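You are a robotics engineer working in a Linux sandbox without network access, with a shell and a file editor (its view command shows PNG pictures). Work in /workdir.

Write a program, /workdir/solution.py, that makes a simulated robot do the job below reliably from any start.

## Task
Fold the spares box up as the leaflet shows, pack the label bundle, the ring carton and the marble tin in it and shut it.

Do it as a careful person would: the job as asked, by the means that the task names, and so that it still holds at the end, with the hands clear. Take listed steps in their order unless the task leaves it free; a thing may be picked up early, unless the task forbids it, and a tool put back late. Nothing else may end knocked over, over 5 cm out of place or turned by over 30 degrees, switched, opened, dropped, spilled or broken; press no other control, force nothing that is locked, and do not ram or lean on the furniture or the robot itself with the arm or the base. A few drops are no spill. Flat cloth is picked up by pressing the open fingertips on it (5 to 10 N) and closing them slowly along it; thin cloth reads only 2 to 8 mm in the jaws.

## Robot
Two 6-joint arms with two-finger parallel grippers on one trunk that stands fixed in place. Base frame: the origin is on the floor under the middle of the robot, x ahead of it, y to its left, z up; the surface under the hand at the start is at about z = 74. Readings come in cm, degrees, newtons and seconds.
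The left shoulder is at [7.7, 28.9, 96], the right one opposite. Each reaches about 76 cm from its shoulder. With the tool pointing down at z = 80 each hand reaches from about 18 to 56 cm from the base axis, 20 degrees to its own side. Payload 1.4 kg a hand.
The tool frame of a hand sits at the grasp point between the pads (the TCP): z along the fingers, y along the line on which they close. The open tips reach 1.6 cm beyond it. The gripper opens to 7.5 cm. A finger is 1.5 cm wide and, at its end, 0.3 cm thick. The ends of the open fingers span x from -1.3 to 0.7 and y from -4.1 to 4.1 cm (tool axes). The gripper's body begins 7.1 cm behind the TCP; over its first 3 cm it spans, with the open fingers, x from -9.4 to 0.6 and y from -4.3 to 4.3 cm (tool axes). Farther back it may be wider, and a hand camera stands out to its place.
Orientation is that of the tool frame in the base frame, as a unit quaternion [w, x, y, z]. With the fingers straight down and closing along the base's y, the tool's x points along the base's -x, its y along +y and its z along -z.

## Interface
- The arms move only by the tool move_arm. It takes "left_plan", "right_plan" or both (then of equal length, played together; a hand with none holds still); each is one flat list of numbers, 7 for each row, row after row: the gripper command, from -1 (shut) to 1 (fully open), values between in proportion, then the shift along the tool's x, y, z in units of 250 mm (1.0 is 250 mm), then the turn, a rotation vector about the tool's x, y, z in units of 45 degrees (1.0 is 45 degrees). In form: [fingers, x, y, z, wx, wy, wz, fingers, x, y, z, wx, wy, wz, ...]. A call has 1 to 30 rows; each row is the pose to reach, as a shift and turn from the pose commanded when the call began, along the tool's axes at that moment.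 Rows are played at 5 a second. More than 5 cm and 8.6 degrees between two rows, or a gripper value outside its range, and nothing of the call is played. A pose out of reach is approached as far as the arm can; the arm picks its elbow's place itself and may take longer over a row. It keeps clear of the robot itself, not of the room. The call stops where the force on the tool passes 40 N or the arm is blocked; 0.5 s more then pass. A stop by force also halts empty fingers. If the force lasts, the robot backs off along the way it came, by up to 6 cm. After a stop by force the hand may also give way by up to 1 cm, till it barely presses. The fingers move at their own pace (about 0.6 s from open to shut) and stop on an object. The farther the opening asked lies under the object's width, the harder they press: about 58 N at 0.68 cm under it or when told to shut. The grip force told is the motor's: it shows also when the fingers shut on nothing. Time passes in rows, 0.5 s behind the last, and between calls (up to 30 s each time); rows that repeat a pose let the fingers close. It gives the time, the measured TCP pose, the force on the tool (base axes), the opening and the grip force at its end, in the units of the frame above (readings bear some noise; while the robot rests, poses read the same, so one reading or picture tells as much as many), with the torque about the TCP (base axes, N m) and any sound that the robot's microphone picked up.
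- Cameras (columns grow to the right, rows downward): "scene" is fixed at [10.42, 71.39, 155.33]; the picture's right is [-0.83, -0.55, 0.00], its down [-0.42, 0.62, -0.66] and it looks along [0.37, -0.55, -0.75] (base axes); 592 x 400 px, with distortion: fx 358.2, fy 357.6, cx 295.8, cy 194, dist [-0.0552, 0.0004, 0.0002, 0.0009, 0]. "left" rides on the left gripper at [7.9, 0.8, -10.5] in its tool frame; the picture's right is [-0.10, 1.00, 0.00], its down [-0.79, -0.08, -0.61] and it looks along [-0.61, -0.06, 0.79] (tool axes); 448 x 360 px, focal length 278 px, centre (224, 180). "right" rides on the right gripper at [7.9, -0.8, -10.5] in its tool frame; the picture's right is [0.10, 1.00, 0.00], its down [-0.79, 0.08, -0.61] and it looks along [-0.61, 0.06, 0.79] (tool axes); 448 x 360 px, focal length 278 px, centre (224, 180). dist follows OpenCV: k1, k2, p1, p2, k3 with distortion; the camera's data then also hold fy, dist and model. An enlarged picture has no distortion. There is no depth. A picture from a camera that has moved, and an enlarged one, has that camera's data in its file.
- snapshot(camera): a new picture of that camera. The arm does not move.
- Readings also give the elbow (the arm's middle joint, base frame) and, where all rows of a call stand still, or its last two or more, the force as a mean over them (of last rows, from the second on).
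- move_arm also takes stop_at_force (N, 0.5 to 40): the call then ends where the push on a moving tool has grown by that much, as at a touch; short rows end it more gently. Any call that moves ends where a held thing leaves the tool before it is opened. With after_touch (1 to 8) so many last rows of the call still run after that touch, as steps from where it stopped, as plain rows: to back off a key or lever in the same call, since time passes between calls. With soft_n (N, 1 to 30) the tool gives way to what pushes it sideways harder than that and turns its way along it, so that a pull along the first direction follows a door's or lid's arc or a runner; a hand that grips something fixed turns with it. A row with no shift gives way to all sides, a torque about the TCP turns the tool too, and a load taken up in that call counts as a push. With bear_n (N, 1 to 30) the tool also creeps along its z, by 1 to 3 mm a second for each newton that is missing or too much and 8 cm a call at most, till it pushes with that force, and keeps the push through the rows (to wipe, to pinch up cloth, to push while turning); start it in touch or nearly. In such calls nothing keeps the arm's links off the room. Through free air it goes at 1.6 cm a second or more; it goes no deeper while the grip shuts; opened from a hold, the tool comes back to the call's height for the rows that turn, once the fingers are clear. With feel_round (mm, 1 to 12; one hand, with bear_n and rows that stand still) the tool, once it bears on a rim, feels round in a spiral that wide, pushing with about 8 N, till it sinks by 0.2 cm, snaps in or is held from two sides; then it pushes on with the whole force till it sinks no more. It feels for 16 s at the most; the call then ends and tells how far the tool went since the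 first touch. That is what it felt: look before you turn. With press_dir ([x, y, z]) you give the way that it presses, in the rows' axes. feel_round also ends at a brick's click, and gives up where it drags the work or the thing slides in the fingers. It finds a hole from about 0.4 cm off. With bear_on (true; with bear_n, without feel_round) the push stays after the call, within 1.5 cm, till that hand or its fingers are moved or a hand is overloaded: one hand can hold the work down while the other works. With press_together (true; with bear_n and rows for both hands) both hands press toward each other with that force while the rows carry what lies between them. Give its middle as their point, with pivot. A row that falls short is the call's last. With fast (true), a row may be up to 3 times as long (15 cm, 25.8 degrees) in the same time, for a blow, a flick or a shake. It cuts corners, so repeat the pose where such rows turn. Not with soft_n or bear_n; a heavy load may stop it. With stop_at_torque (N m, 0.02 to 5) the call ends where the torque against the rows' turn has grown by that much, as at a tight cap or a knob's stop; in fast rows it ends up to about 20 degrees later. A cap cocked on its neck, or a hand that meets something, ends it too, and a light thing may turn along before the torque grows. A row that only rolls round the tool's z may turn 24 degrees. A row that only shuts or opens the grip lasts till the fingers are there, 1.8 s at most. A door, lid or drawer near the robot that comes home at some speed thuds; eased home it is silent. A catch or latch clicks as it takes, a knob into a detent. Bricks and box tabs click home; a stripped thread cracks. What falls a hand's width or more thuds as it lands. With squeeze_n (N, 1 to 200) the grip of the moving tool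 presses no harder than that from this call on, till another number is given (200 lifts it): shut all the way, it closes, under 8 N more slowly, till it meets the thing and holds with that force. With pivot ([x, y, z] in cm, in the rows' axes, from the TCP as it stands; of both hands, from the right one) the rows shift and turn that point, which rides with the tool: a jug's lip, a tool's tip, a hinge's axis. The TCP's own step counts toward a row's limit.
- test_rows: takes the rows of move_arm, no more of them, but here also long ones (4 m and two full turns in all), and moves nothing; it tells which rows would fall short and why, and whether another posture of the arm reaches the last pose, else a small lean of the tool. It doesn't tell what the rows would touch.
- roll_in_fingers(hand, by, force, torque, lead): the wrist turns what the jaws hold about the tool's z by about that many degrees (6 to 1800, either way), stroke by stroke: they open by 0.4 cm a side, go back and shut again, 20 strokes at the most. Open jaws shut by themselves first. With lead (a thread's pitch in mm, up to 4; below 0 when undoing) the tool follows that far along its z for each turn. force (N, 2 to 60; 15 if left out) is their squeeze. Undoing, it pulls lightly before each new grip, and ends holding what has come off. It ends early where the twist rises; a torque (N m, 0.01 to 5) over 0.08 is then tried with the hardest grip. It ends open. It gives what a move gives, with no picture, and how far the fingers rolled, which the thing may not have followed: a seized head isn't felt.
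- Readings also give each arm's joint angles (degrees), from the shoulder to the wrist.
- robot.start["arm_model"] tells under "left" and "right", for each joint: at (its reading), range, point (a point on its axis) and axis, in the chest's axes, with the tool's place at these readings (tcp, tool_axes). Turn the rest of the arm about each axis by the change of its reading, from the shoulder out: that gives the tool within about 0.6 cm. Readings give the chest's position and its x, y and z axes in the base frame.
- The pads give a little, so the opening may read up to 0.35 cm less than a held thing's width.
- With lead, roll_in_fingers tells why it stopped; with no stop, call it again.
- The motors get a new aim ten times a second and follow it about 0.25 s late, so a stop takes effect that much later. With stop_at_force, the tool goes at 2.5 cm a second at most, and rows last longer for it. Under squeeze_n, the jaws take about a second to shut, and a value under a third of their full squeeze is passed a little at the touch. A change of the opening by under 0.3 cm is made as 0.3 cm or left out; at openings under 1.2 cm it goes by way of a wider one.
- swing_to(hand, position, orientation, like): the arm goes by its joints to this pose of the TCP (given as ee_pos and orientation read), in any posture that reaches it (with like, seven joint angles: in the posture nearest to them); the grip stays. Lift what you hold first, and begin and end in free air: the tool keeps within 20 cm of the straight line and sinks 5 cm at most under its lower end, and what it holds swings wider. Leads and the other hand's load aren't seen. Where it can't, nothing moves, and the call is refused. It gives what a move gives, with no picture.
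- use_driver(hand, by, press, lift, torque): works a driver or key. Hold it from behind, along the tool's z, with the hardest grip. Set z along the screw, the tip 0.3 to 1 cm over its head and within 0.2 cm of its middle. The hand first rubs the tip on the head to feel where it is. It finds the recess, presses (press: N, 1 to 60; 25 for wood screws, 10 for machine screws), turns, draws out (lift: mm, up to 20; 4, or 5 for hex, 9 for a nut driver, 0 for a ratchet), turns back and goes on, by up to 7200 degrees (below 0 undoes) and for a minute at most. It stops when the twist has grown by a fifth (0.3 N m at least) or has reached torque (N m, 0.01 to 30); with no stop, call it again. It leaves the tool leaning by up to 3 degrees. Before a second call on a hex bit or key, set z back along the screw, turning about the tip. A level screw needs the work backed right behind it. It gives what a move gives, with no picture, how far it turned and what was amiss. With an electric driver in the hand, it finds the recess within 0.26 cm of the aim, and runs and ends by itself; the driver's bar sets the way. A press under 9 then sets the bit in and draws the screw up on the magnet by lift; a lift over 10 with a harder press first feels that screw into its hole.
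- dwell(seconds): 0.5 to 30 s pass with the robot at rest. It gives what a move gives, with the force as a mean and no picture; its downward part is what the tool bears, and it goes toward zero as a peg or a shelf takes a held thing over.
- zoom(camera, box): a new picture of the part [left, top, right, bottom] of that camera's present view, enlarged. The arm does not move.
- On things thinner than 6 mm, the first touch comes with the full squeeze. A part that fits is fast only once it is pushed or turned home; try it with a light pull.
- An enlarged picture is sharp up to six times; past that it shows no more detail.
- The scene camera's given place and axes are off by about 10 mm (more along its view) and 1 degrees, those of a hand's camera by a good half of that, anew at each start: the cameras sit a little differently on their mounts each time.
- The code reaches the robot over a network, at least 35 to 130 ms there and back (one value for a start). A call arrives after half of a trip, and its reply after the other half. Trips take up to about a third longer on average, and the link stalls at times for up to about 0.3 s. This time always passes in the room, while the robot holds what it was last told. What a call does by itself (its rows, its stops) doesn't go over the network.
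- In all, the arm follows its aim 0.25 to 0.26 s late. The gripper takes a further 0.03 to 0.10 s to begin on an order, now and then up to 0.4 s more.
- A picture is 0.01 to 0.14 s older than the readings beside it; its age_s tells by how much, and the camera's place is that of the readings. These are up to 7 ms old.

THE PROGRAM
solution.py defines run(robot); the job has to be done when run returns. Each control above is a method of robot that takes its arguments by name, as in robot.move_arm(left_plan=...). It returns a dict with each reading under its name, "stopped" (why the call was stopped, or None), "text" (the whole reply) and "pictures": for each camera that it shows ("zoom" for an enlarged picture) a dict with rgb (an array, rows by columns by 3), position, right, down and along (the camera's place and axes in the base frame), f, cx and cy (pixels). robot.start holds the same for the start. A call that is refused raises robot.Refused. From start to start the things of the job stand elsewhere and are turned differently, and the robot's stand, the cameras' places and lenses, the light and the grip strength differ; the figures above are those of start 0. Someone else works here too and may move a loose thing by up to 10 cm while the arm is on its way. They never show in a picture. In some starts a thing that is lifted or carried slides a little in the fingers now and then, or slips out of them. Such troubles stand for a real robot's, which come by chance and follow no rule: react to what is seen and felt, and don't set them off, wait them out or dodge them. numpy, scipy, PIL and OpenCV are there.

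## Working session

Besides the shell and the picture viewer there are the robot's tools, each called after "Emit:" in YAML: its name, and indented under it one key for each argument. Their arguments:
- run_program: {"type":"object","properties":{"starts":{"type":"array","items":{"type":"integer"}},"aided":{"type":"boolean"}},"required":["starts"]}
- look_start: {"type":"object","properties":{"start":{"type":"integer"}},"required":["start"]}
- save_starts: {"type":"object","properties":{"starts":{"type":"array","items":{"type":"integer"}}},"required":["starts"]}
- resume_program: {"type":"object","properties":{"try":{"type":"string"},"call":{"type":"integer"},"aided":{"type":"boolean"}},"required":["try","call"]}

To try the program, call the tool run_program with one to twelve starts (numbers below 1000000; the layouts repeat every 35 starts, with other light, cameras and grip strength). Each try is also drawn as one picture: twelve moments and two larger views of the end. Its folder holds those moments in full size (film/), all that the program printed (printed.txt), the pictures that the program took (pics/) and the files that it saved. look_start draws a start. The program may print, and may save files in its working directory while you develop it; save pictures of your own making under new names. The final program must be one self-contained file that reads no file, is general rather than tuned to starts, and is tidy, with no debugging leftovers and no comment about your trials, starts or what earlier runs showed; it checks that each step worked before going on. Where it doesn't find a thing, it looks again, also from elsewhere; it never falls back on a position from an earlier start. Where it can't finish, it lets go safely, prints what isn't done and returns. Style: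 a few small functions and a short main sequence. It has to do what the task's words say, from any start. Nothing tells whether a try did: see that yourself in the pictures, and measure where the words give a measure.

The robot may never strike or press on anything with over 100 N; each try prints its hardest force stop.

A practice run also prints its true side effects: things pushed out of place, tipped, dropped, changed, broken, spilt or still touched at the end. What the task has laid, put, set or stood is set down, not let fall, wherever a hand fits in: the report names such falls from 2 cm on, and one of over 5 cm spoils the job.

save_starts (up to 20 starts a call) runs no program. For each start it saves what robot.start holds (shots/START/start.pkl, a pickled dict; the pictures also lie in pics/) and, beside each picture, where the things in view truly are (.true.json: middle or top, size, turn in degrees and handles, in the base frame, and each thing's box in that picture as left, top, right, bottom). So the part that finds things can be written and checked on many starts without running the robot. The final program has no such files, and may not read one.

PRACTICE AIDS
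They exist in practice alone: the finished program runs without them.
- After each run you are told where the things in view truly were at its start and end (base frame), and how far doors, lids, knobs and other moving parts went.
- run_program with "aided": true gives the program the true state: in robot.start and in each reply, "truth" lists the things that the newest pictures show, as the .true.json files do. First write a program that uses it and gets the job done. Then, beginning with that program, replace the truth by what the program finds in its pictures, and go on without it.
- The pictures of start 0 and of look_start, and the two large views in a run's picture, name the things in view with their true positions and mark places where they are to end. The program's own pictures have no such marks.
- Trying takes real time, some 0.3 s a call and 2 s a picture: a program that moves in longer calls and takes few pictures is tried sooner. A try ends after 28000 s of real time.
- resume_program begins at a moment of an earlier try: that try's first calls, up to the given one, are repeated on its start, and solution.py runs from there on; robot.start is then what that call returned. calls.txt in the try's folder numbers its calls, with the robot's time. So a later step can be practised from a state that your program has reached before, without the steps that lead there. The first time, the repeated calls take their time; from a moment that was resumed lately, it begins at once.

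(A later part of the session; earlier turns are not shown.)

```bash
cd /workdir; ls runs | tail -15; ls runs/136_start33 runs/136_start33/film; cat runs/136_start33/printed.txt; wc -l parts/*.py
```

```text
134_start23
135_start23
135_start24
135_start27
135_start28
136_start30
136_start31
136_start32
136_start33
136_start34
136_start45
136_start47
136_start48
136_start52
136_start53
runs/136_start33:
calls.txt
film
film.png
pics
printed.txt
solution.py

runs/136_start33/film:
00_0s.png
01_18s.png
02_41s.png
03_61s.png
04_82s.png
05_103s.png
06_132s.png
07_160s.png
08_191s.png
09_224s.png
10_287s.png
11_331s.png
A step was broken off: the marble tin wasn't found
A step was broken off: the label bundle wasn't found
Stopped: stopped in row 6 (right hand): the force on the tool passed its limit at 40 N (the readings are from after the stop); the commanded pose is now the measured one. Not done: lay the blank out, stand the sides up, fold the ears in, roll the front wall over, fold the lid up, pack the three things, shut the box.
  136 parts/1_geo.py
  264 parts/2_vis.py
  211 parts/3_ctl.py
  139 parts/4_cal.py
  137 parts/4z_survey.py
  366 parts/5_fold.py
  121 parts/6_lid.py
  203 parts/7_pack.py
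  157 parts/8_job.py
 1734 total
```

```bash
cd /workdir; cat parts/7_pack.py
```

```text
# ---------------------------------------------------------------- the three things

Thing = namedtuple("Thing", "name length width height tints spot")
THINGS = (Thing("label bundle", 9.2, 3.7, 1.8, [(-4.4, 6.8, -2.4), (2, 0, -2)], (0, 4.2, 180)),
          Thing("ring carton", 7.0, 4.6, 2.1, [(2.2, -3.4, 1.2), (2, -2, 0)], (4.1, -1.7, 180)),
          Thing("marble tin", 5.5, 5.5, 2.1, [(-3, 0, 3)], (-4.0, -1.9, 270)))
LOOKOUTS = ((28, -13, 96, 180, 14, 180), (44, -11, 94, 185, 6, 5), (50, -18, 97, 180, 26, 0), (38, -22, 94, 180, 0, 0),
            (28, -26, 97, 260, 14, 0), (34, -26, 97, 230, 0, 0), (30, -8, 92, 260, 10, 170), (38, -2, 90, 215, 20, 50),
            (52, -10, 90, 190, 20, 10))
CELL = 0.2
PLAN = np.dstack(np.meshgrid(np.arange(10, 86, CELL), np.arange(-40, 26, CELL), TABLE + 1))
ROSE = np.array([heading(angle) for angle in range(0, 360, 15)])
GRIP_LEAN, LIFT = 20, 7.6


def stances(thing):
    """The thing as it lies flat and, unless it is round, as it lies on its side."""
    return [thing, thing._replace(width=thing.height, height=thing.width)][:1 + (thing.length > thing.width)]


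def outline(thing, margin=0.0):
    """Points round a thing's foot, in its own frame."""
    half = np.array([thing.length, thing.width, 0]) / 2 + (margin, margin, 0)
    return ROSE * half if thing.length == thing.width else ROSE / abs(ROSE).max(1, keepdims=True) * half


def from_above(picture, image):
    """An image that goes with a hand's picture, as a plan of the table."""
    return sample(np.float32(image), pixels(picture, picture["camera"].inv(PLAN)))


def find_thing(picture, thing, tolerance):
    """The frame on the table of the patch in the picture that has the thing's colour and outline; None if there is none."""
    light = np.log(blurred(picture["rgb"], 0.7) + 8)
    tinted = from_above(picture, np.all(light @ np.transpose(thing.tints) > 1, -1) * picture["clear"]) > 0.5
    count, patches = cv2.connectedComponents(np.uint8(blurred(tinted, 5) > 0.12))
    eye, body, found = picture["camera"].t, np.r_[outline(thing), outline(thing) + thing.height * UP], [(tolerance, None)]

    def extent(place):
        rays = on_table(*place)(body) - eye
        return ((eye + rays * (TABLE + 1 - eye[2]) / rays[:, 2:]) @ ROSE.T).max(0)

    for patch in range(1, count):
        cells = PLAN[(patches == patch) & tinted]
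        if 0.2 < len(cells) * CELL ** 2 / (thing.length * max(thing.width, thing.height)) < 2.5:
            seen = np.percentile(cells @ ROSE.T, 99.8, axis=0) + CELL
            for yaw in (20, 65, 110, 155):
                fit = least_squares(lambda place: extent(place) - seen, (*cells.mean(0)[:2], yaw), x_scale=(1, 1, 15))
                found.append((np.sqrt(np.mean(fit.fun ** 2)), on_table(*fit.x)))
    return min(found, key=lambda item: item[0])[1]


def look_from(bench, view):
    bench.move(bench.right, way(np.array(view[:3]), pointing(*view[3:]), step=3.5), squeeze_n=200)
    return bench.look(bench.right)


def look_for(bench, thing):
    """Find a thing with the right hand's camera, from one lookout after another."""
    for stance, view in product(stances(thing), LOOKOUTS):
        place = find_thing(look_from(bench, view), stance, 0.7)
        if place:
            return place
    raise Stuck(f"the {thing.name} wasn't found")


def look_closely(bench, thing, place, R):
    """Hang the open hand over a thing, tilted if the light glares on it; gives its stance and its exact place."""
    for tilt in (0, 20, -15):
        tilted = R @ turn((0, tilt, 0))
        bench.move(bench.right, way(place.t + 3 * UP - 8 * tilted[:, 2], tilted, step=3))
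        picture = bench.look(bench.right)
        for stance in stances(thing):
            seen = find_thing(picture, stance, 0.55)
            if seen and np.linalg.norm(seen.t - place.t) < 4:
                return stance, seen
    raise Stuck(f"the {thing.name} isn't where it was seen")


def grip_for(arm, thing, place, least=2):
    """The handiest orientation in which the arm can take a thing at this place and lift it; None if there is none."""
    def ease(R):
        tools = [way(place.t + rise * UP, R).tool for rise in (0, LIFT)]
        room = min(leeway(arm.side, chain(arm.side, arm.joints_at(tool))[0]) for tool in tools)
        return min(room, 16) - 100 * arm.crowding(tools[0]) - 2 * R[1, 0]

    rolls = np.arange(180, 300, 15) if thing.length == thing.width else place.yaw + np.array([0, 180])
    best = max((pointing(roll, GRIP_LEAN, roll + 180) for roll in rolls), key=ease)
    return best if ease(best) + 2 * best[1, 0] > least else None


def room_on_table(bench, thing, place):
    """A plan of how far each spot is from anything on the table but this thing; below 0 where no bare table is seen."""
    bare = np.all(abs(place.inv(PLAN)[..., :2]) < (thing.length / 2 + 1.5, thing.width / 2 + 1.5), -1)
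    for view in LOOKOUTS[:4]:
        picture = look_from(bench, view)
        light, seen = from_above(picture, np.log(blurred(picture["rgb"], 1.5) + 8)), from_above(picture, picture["clear"]) > 0.9
        odd = light - np.median(light[seen & (abs(PLAN[..., 1] + 14) < 8)], axis=0)
        bare |= seen & (abs(odd @ np.transpose([(6, -6, 0), (0, 6, -6), (-2, 0, 3.5)])).max(-1) < 1)
    bare = np.uint8(blurred(bare, 2) > 0.65)
    return (cv2.distanceTransform(bare, cv2.DIST_L2, 3) - cv2.distanceTransform(1 - bare, cv2.DIST_L2, 3)) * CELL


def lies_well(bench, thing, place, needed, margin=0.0):
    """Whether the thing is off the spots that the box needs, and can be gripped."""
    return not needed(place(outline(thing, margin))) and grip_for(bench.right, thing, place, 12 + 4 * margin) is not None


def free_place(bench, thing, place, needed, pull):
    """A place where the thing lies well, by a short and clear way; with pull, rather one near the robot."""
    room, corners = room_on_table(bench, thing, place), place(outline(thing))
    shifts = np.array([(x, y, 0) for x in range(-26, 15) for y in range(-18, 15)])
    shifts = shifts[np.all((place.t + shifts)[:, :2] > (min(place.t[0], 32) - 0.1, min(place.t[1], -17) - 0.1), 1)]
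    shifts = shifts[np.linalg.norm(shifts, axis=1) > 2.9]
    gaps = [sample(room, (corners + share * shifts[:, None] - PLAN[0, 0]) / CELL).min(1) for share in (0.2, 0.4, 0.6, 0.8, 1)]
    costs = np.linalg.norm(shifts, axis=1) - 6 * np.minimum(gaps[-1], 3) - 10 * np.minimum(np.min(gaps, 0), 1.5) + 3 * pull * shifts[:, 0]
    targets = (Frame(t=shift) @ place for shift in shifts[np.argsort(costs)])
    return next((target for target in targets if lies_well(bench, thing, target, needed, 0.8)), place)


def drag(bench, thing, place, needed, pull=False):
    """Draw a thing to a free place under the shut fingers."""
    def posture(arm, point):
        return turn((0, np.interp(point[0], (22, 29), (20, 0)), 0)) @ reaching(arm, point, 275, margin=12)

    target = free_place(bench, thing, place, needed, pull)
    thing, place = look_closely(bench, thing, place, posture(bench.right, place.t + 2 * UP))
    spot = place.R.T @ heading(bearing(place.t - SHOULDER["right"])) * 0.9 + thing.height * UP
    slide(bench, {bench.right: spot}, place, Frame(place.R, target.t), posture=posture, press=5)


def make_room(bench, thing, needed, pull=False):
    """Draw a thing to where it lies well, unless it does already; gives its place."""
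    for attempt in range(4):
        place = look_for(bench, thing)
        if lies_well(bench, thing, place, needed):
            return place
        drag(bench, thing, place, needed, pull)
    raise Stuck(f"the {thing.name} couldn't be drawn clear")


def clear_table(bench, needed):
    """Make all three things lie well: the nearest first, and so that room is left for those farther out."""
    places = {}
    for thing in THINGS:
        with suppress(Stuck):
            places[thing.name] = look_for(bench, thing)
    waiting = [thing for thing in THINGS if thing.name in places and not lies_well(bench, thing, places[thing.name], needed)]
    waiting.sort(key=lambda thing: places[thing.name].t[0])
    for thing in waiting:
        tried(bench, make_room, bench, thing, needed, thing is not waiting[-1])
    return not waiting


def pick(bench, thing, place):
    """Grip a thing gently, across its width."""
    arm = bench.right
    thing, place = look_closely(bench, thing, place, grip_for(arm, thing, place))
    R, width = grip_for(arm, thing, place), min(thing.width + 2.9, OPEN)
    if R is None:
        raise Stuck(f"the {thing.name} can't be gripped where it lies")
    bench.move(arm, way(place.t + (thing.height + 3.5) * UP, R, width), way(place.t + (thing.height + 1.2) * UP, R, width, step=0.9))
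    aim = place.t + (place.t - arm.tip()) * (1, 1, 0)
    for height, highest in ((thing.height - 1.1, thing.height - 0.6), (0.1, 1.1)):
        bench.move(arm, *[way(aim + height * UP, R, width, push=-1.5 * UP, step=0.9)] * 2)
        if arm.tip()[2] > TABLE + highest:
            raise Stuck(f"the fingers don't get down beside the {thing.name}")
    bench.move(arm, way(place.t, R, width))
    bench.grip(arm, 10)
    if abs(arm.width - thing.width) > 0.8:
        raise Stuck(f"the {thing.name} isn't in the fingers")


def put(bench, thing):
    """Carry the gripped thing over the wall, set it down on the box's floor and let it go."""
    arm, (x, y, roll) = bench.right, thing.spot
    spot, R = bench.box(x, y, CARD), bench.box.R @ pointing(roll, GRIP_LEAN, roll + 180)
    bench.move(arm, Way(Frame(t=LIFT * UP) @ arm.goal.tool, 0, step=1.6), way(spot + 7.2 * UP, R, 0, step=2))
    bench.move(arm, way(spot + 1.5 * UP, R, 0, step=1.2), *[way(spot, R, 0, push=-2 * UP, step=0.5)] * 3)
    width = arm.width + 1.3
    bench.move(arm, *[way(spot, R, width)] * 4, way(spot + 3 * UP, R, width, step=1), way(spot + 9 * UP, R, width), squeeze_n=200)


def is_packed(bench, thing):
    """Look into the box, and tell whether the thing lies there."""
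    bench.move(bench.right, way(bench.box(-3, -2, 11), bench.box.R @ pointing(195), step=3))
    picture = bench.look(bench.right)
    places = [(stance, find_thing(picture, stance, 0.7)) for stance in stances(thing)]
    return any(place and np.all(abs(bench.box.inv(place(outline(stance)))[:, :2] - (0, 0.6)) < (9.2, 7.0)) for stance, place in places)


def pack(bench, thing):
    def needed(points):
        return within(bench.box.inv(points), 2.5)[0].any() and not within(bench.box.inv(points))[0].all()

    park(bench, bench.left)
    place = make_room(bench, thing, needed)
    if tried(bench, pick, bench, thing, place):
        put(bench, thing)
    elif np.linalg.norm(look_for(bench, thing).t - place.t) < 1.5:
        drag(bench, thing, place, needed)
```

```bash
cd /workdir; cat parts/8_job.py parts/4_cal.py
```

```text
# ---------------------------------------------------------------- the job

def retreat(bench):
    """Let go and take both hands clear, whatever has happened."""
    for attempt in range(3):
        try:
            bench.recover()
            return let_go(bench, bench.left, bench.right, height=12)
        except (Stuck, bench.robot.Refused) as why:
            print("While taking the hands clear:", why)


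def tried(bench, step, *arguments):
    """Run a step and tell whether it ran through; if not, the hands are taken clear."""
    try:
        step(*arguments)
        bench.recover()
        return True
    except Stuck as why:
        print("A step was broken off:", why)
        retreat(bench)
        return False


def achieve(bench, what, done, step, expected={}, place=None, tries=4):
    """Repeat a step, with the box at a place and a look at it after each time, till it is seen to be done."""
    for attempt in range(tries):
        if done():
            return
        if place:
            tried(bench, line_up, bench, place)
        guess = expected if tried(bench, step, bench) else {name: bent_by(bench, name) for name in expected}
        if not any(tried(bench, survey, bench, guess) for look in range(2)):
            raise Stuck("the box was lost from sight")
    if not done():
        raise Stuck(f"couldn't {what}")


def crease(bench, name, fold, least, end, expected, place):
    """Fold a panel so far that it stays at the angle least or more; each time a little farther."""
    def step(bench):
        nonlocal end
        rest = bent_by(bench, name)
        end = min(end + (least + 3 - rest) * 1.5 * (rest > least - 20), 178)
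        fold(bench, name, end)

    try:
        achieve(bench, f"fold the {name if isinstance(name, str) else name[0]}", lambda: bent_by(bench, name) >= least, step, expected, place, 5)
    except Stuck:
        if bent_by(bench, name) < 0.85 * least:
            raise


def line_up(bench, target):
    """Slide the box to where the next step needs it, unless it lies there."""
    beyond = iter((0.7, 1.3, 2))

    def step(bench):
        spots = {bench.left: (0, 24, 0), bench.right: (0, 0 if bent_by(bench, "front", "top", "inner") > 15 else -12, 0)}
        slide(bench, spots, bench.box, target, next(beyond))
        bench.box = target
        let_go(bench, bench.left, bench.right)

    achieve(bench, "slide the box into place", lambda: np.linalg.norm((bench.box.t - target.t) * (1, 0.5, 0)) < 1.3
            and abs(bench.box.yaw - target.yaw) < 4.5, step, tries=3)


TRAY_PLACE, LID_PLACE = on_table(37.5, 14.6, 1), on_table(37.2, 3, 0)


def set_up(bench):
    """Find the blank, clear the table for it, lay it out between the hands and gauge them on it."""
    def needed(points):
        return any(within(bench.box.toward(TRAY_PLACE, share).inv(points), margin).any()
                   for share, margin in ((0, 0), (0.33, 0.8), (0.67, 0.8), (1, 2.8)))

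    find_blank(bench)
    park(bench, bench.left)
    gauge(bench, bench.right, 2.5)
    for attempt in range(2):
        if clear_table(bench, needed):
            break
    park(bench, bench.right)
    view_blank(bench, bench.left, 0.5)
    lay_out(bench, TRAY_PLACE)
    if not (gauge(bench, bench.left, 2.5) and gauge(bench, bench.right, 0.01)):
        raise Stuck("the hands' cameras don't make out the blank")
    survey(bench)


def near_side_place(bench):
    """The tray's place, or one as much farther out as the left hand needs to get behind the near side."""
    behind = Frame(t=(-3, 0, 0)) @ TRAY_PLACE @ bench.box.inv @ side_lever(bench, ("side", -1)).at(-6.5, 0).tool
    return Frame(t=(max(bench.left.crowding(behind) - 2, 0), 0, 0)) @ TRAY_PLACE


def fold_sides(bench):
    for s, place in ((-1, near_side_place(bench)), (1, TRAY_PLACE)):
        crease(bench, ("side", s), fold_side, 80, 154 + 2 * s, {("ear", s, 1): -15, ("ear", s, -1): -15, ("side", s): 84}, place)


def fold_ears(bench):
    for e, fold, least, end in ((1, fold_back_ear, 84, 166), (-1, fold_front_ear, 78, 158)):
        for s in (-1, 1):
            crease(bench, ("ear", s, e), fold, least, end, {("ear", s, e): least + 6}, TRAY_PLACE)


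def fold_front(bench):
    achieve(bench, "crease the front wall", lambda: bent_by(bench, "front") > 17 and bent_by(bench, "top", "inner") > 40,
            crease_front, dict(front=28, top=56), TRAY_PLACE, 6)
    rolled = dict(front=90, top=88, inner=92)
    achieve(bench, "roll the inner wall in till its tabs click", lambda: bench.clicks >= 2, roll_front, rolled, TRAY_PLACE, 6)
    tried(bench, press_rim, bench)
    bench.angles.update(rolled)
    bench.locked = [*rolled, *[name for s in (-1, 1) for name in (("side", s), ("ear", s, -1))]]
    bench.angles.update({name: 90 for name in bench.locked[3:]})
    survey(bench)


def fold_lid(bench):
    line_up(bench, LID_PLACE)
    for wing in (("wing", -1), ("wing", 1)):
        if wing[1] > 0 or table_under_near_wing(bench):
            tried(bench, achieve, bench, "loosen a wing", lambda: bent_by(bench, wing) > 8, partial(loosen_wing, s=wing[1]),
                  {wing: 18}, LID_PLACE, 3)
        crease(bench, wing, fold_lid_panel, 87, 174, {wing: 95}, LID_PLACE)
    crease(bench, "flap", fold_lid_panel, 42, 98, dict(flap=55), LID_PLACE)
    achieve(bench, "raise the lid", lambda: bent_by(bench, "back", "lid") > 22, raise_lid, dict(back=33, lid=0))


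def pack_things(bench):
    for thing in THINGS:
        achieve(bench, f"pack the {thing.name}", partial(is_packed, bench, thing), partial(pack, thing=thing), tries=6)


def shut_box(bench):
    tucked = {"flap": 86, ("wing", -1): 95, ("wing", 1): 95}
    achieve(bench, "shut the lid", lambda: bent_by(bench, "back", "lid") > 172, shut_lid, {"back": 88, "lid": 93, **tucked})
    if any(bent_by(bench, name) < angle - 15 for name, angle in tucked.items()):
        raise Stuck("a wing or the flap has stayed outside")


STEPS = {"lay the blank out": set_up, "stand the sides up": fold_sides, "fold the ears in": fold_ears,
         "roll the front wall over": fold_front, "fold the lid up": fold_lid, "pack the three things": pack_things,
         "shut the box": shut_box}


def run(robot):
    bench, open_steps = Bench(robot), list(STEPS)
    try:
        for what, step in STEPS.items():
            step(bench)
            open_steps.remove(what)
    except (Stuck, robot.Refused) as why:
        print(f"Stopped: {why}. Not done: {', '.join(open_steps)}.")
        retreat(bench)
    tried(bench, park, bench, bench.left, bench.right)
# ---------------------------------------------------------------- finding the blank and gauging the arms

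FINGERTIPS = np.array([[0.55, -3.97, 1.4], [0.55, 3.97, 1.4]])
PARKED = {"left": (31, 39, 91), "right": (31, -34, 91)}
GAUGE_VIEWS = {
    "left": [(50, 22, 81, 165, 30, -100), (33, 32, 81, 140, 35, 110), (31, 35, 84, 100, 25, -40), (31, 7, 84, 85, 30, -70),
             (32, -2, 84, 125, 25, 40), (30, 15, 81, 200, 35, -140), (35, 18, 81, 245, 25, 60), (44, 35, 87, 270, 15, 110)],
    "right": [(49, -16, 88, 245, 25, 100), (42, 1, 82, 295, 25, 130), (30, -5, 80, 320, 35, 110), (29, -8, 83, 275, 25, 70),
              (36, -13, 83, 225, 25, 60), (34, 2, 82, 240, 30, 0), (40, 14, 80, 220, 30, 100), (31, 9, 85, 155, 10, 40)],
}


def park(bench, *arms):
    """Take the hands up and then back to their own sides."""
    routes = {}
    for arm in arms:
        tool, place = arm.goal.tool, np.array(PARKED[arm.side])
        routes[arm] = [way(np.r_[tool(0, 0, TIP)[:2], max(tool.t[2], 86)], tool.R, arm.goal.width),
                       way(place, pointing(bearing(place - SHOULDER[arm.side]) + 180), step=3)]
    bench.move_both(routes)


def sight(bench, arm, picture, sweep):
    """Where the picture of the flat blank puts the arm's camera in the box frame, and how firmly; None if unclear."""
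    rough, frames = aim_camera(picture, bench.box.inv @ arm.camera, sweep), folded({})
    x, information, matched = fit_edges(picture, lambda x: (nudged(rough, x), frames), [2] * 3 + [4] * 3, (14, 8, 5, 3, 3))
    if len(matched) < 60:
        return None
    doubt = np.linalg.inv(information + 1e-3 * np.eye(6)) + np.diag([0.08] * 3 + [0.15] * 3) ** 2
    return arm.joints, nudged(rough, x), np.linalg.cholesky(np.linalg.inv(doubt)).T


def solve_flaws(bench, arm, sights, pictures, box_spread):
    """Fit the arm's flaws and the box's place to these sights; gives the number of sights that agree."""
    tips = fingertip_pixels(pictures) if len(pictures) > 5 else None
    spread = np.r_[FLAW_SPREAD, box_spread * np.array([1, 1, 2])]

    def box_at(x):
        return on_table(*(bench.box.t[:2] + x[16:18]), bench.box.yaw + x[18])

    def misses(x):
        mount, parts = nudged(arm.mount, x[6:12]), []
        for joints, seen, weight in sights:
            camera = box_at(x).inv @ true_tool(arm.side, joints, x) @ mount
            parts.append(weight @ np.r_[camera.t - seen.t, turned(camera.R @ seen.R.T)])
        if tips is not None:
            parts.append(1.5 * (pixels(pictures[0], mount.inv(FINGERTIPS)) - tips).ravel())
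        return np.concatenate(parts + [x / spread])

    x = np.r_[arm.flaws, 0, 0, 0]
    for loss in ("soft_l1", "cauchy"):
        x = least_squares(misses, x, loss=loss, f_scale=1.5, x_scale=spread, ftol=1e-3).x
    agreeing = np.sum(np.abs(misses(x)[:6 * len(sights)]).reshape(-1, 6).max(1) < 8)
    arm.flaws, bench.box = x[:16], box_at(x)
    arm.goal = arm.goal._replace(tool=arm.tool)
    return agreeing


def gauge(bench, arm, box_spread):
    """Look at the flat blank from many sides to learn where the hand truly is; tells whether enough views agree."""
    sights, pictures, agreeing = [], [], 0
    for view in GAUGE_VIEWS[arm.side]:
        bench.move(arm, way(np.array(view[:3]), pointing(*view[3:])))
        pictures.append(bench.look(arm))
        seen = sight(bench, arm, pictures[-1], 10 if len(sights) < 3 else 5)
        if seen:
            sights.append(seen)
            agreeing = solve_flaws(bench, arm, sights, pictures, box_spread)
    park(bench, arm)
    return agreeing >= 5


def reaching(arm, point, roll=None, toward=None, least=0, margin=22):
    """An orientation with the least lean at which the arm reaches the point in comfort."""
    outward = bearing(point - SHOULDER[arm.side])
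    for lean in range(least, 50, 3):
        R = pointing(outward + 180 if roll is None else roll, lean, outward if toward is None else toward)
        if joints_for(arm.side, Frame(t=-arm.flaws[12:15]) @ way(point, R).tool)[2] > LOWEST[2] + margin:
            break
    return R


def view_blank(bench, arm, box_spread=2.5):
    """Look down on the flat blank; tells whether it lies about where expected."""
    point = bench.box(-3, 9, 17) if arm.side == "left" else bench.box(-3, -15, 15)
    point[0] = max(point[0], 31)
    bench.move(arm, way(point, reaching(arm, point, margin=35), step=3))
    picture = bench.look(arm)
    seen = sight(bench, arm, picture, 10)
    return seen is not None and solve_flaws(bench, arm, [seen], [picture], box_spread) == 1


def find_blank(bench):
    pictures = bench.robot.start["pictures"]
    for attempt in range(3):
        guesses = [search_blank(picture, stated_camera(picture)) for picture in pictures.values()]
        for bench.box, score in sorted(guesses, key=lambda guess: -guess[1]):
            if score > 0.3 and abs(bench.box.yaw) < 70 and view_blank(bench, bench.left):
                return
        bench.move(bench.left, way(np.array([34 + 5 * attempt, 26 - 12 * attempt, 96]), pointing(180)))
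        pictures = {camera: bench.picture(camera) for camera in ("scene", "left")}
    raise Stuck("the box's blank wasn't found")


def slide(bench, spots, start, target, beyond=0, posture=reaching, press=8):
    """Slide something from one frame to another under the shut fingers, which press on spots of it (its own frame).

    The fingers go some cm beyond, to make up for slipping; one that has less far to go presses less.
    """
    longest = max(1.0, *(np.linalg.norm(target(spot) - start(spot)) for spot in spots.values()))
    places = [start.toward(target, share) for share in np.linspace(0, 1 + beyond / max(longest, 2), 6)]

    def at(arm, place, height, push=(0, 0, 0), step=1.0):
        return way(place(spots[arm]) + height * UP, posture(arm, place(spots[arm]) + 4 * UP), 0, 0, push, step)

    bench.move_both({arm: [at(arm, start, 7, step=3), at(arm, start, 2, step=2), at(arm, start, 0, -4 * UP, 0.7)] for arm in spots})
    routes = {}
    for arm, spot in spots.items():
        level, shift = arm.tip()[2] - start(spot)[2], target(spot) - start(spot)
        weight = press * (0.55 + 0.45 * np.linalg.norm(shift) / longest)
        push = weight * (0.6 * shift / max(np.linalg.norm(shift), 1.0) - UP)
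        routes[arm] = [at(arm, start, level, -weight * UP)] + [at(arm, place, level, push) for place in places + places[-1:] * 2]
    bench.move_both(routes, in_step=True)
    bench.move_both({arm: [Way(arm.tool, 0, -2 * UP, 1), Way(Frame(t=8 * UP) @ arm.tool, 0, np.zeros(3), 2)] for arm in spots})


def lay_out(bench, target):
    """Bring the flat blank to where both hands can work on it."""
    for beyond in (0.4, 0.8, 1.5, 2):
        if np.linalg.norm((bench.box.t - target.t) * (1, 0.5, 0)) < 0.8 and abs(bench.box.yaw - target.yaw) < 2.5:
            return
        slide(bench, {arm: (np.clip(1.2 * (32 - bench.box(0, y, 0)[0]), 0, 7.5), y, 0)
                      for arm, y in ((bench.left, 18), (bench.right, -16.3))}, bench.box, target, beyond)
        bench.box = target
        park(bench, bench.right)
        if not view_blank(bench, bench.left):
            raise Stuck("the blank was lost from sight")
```

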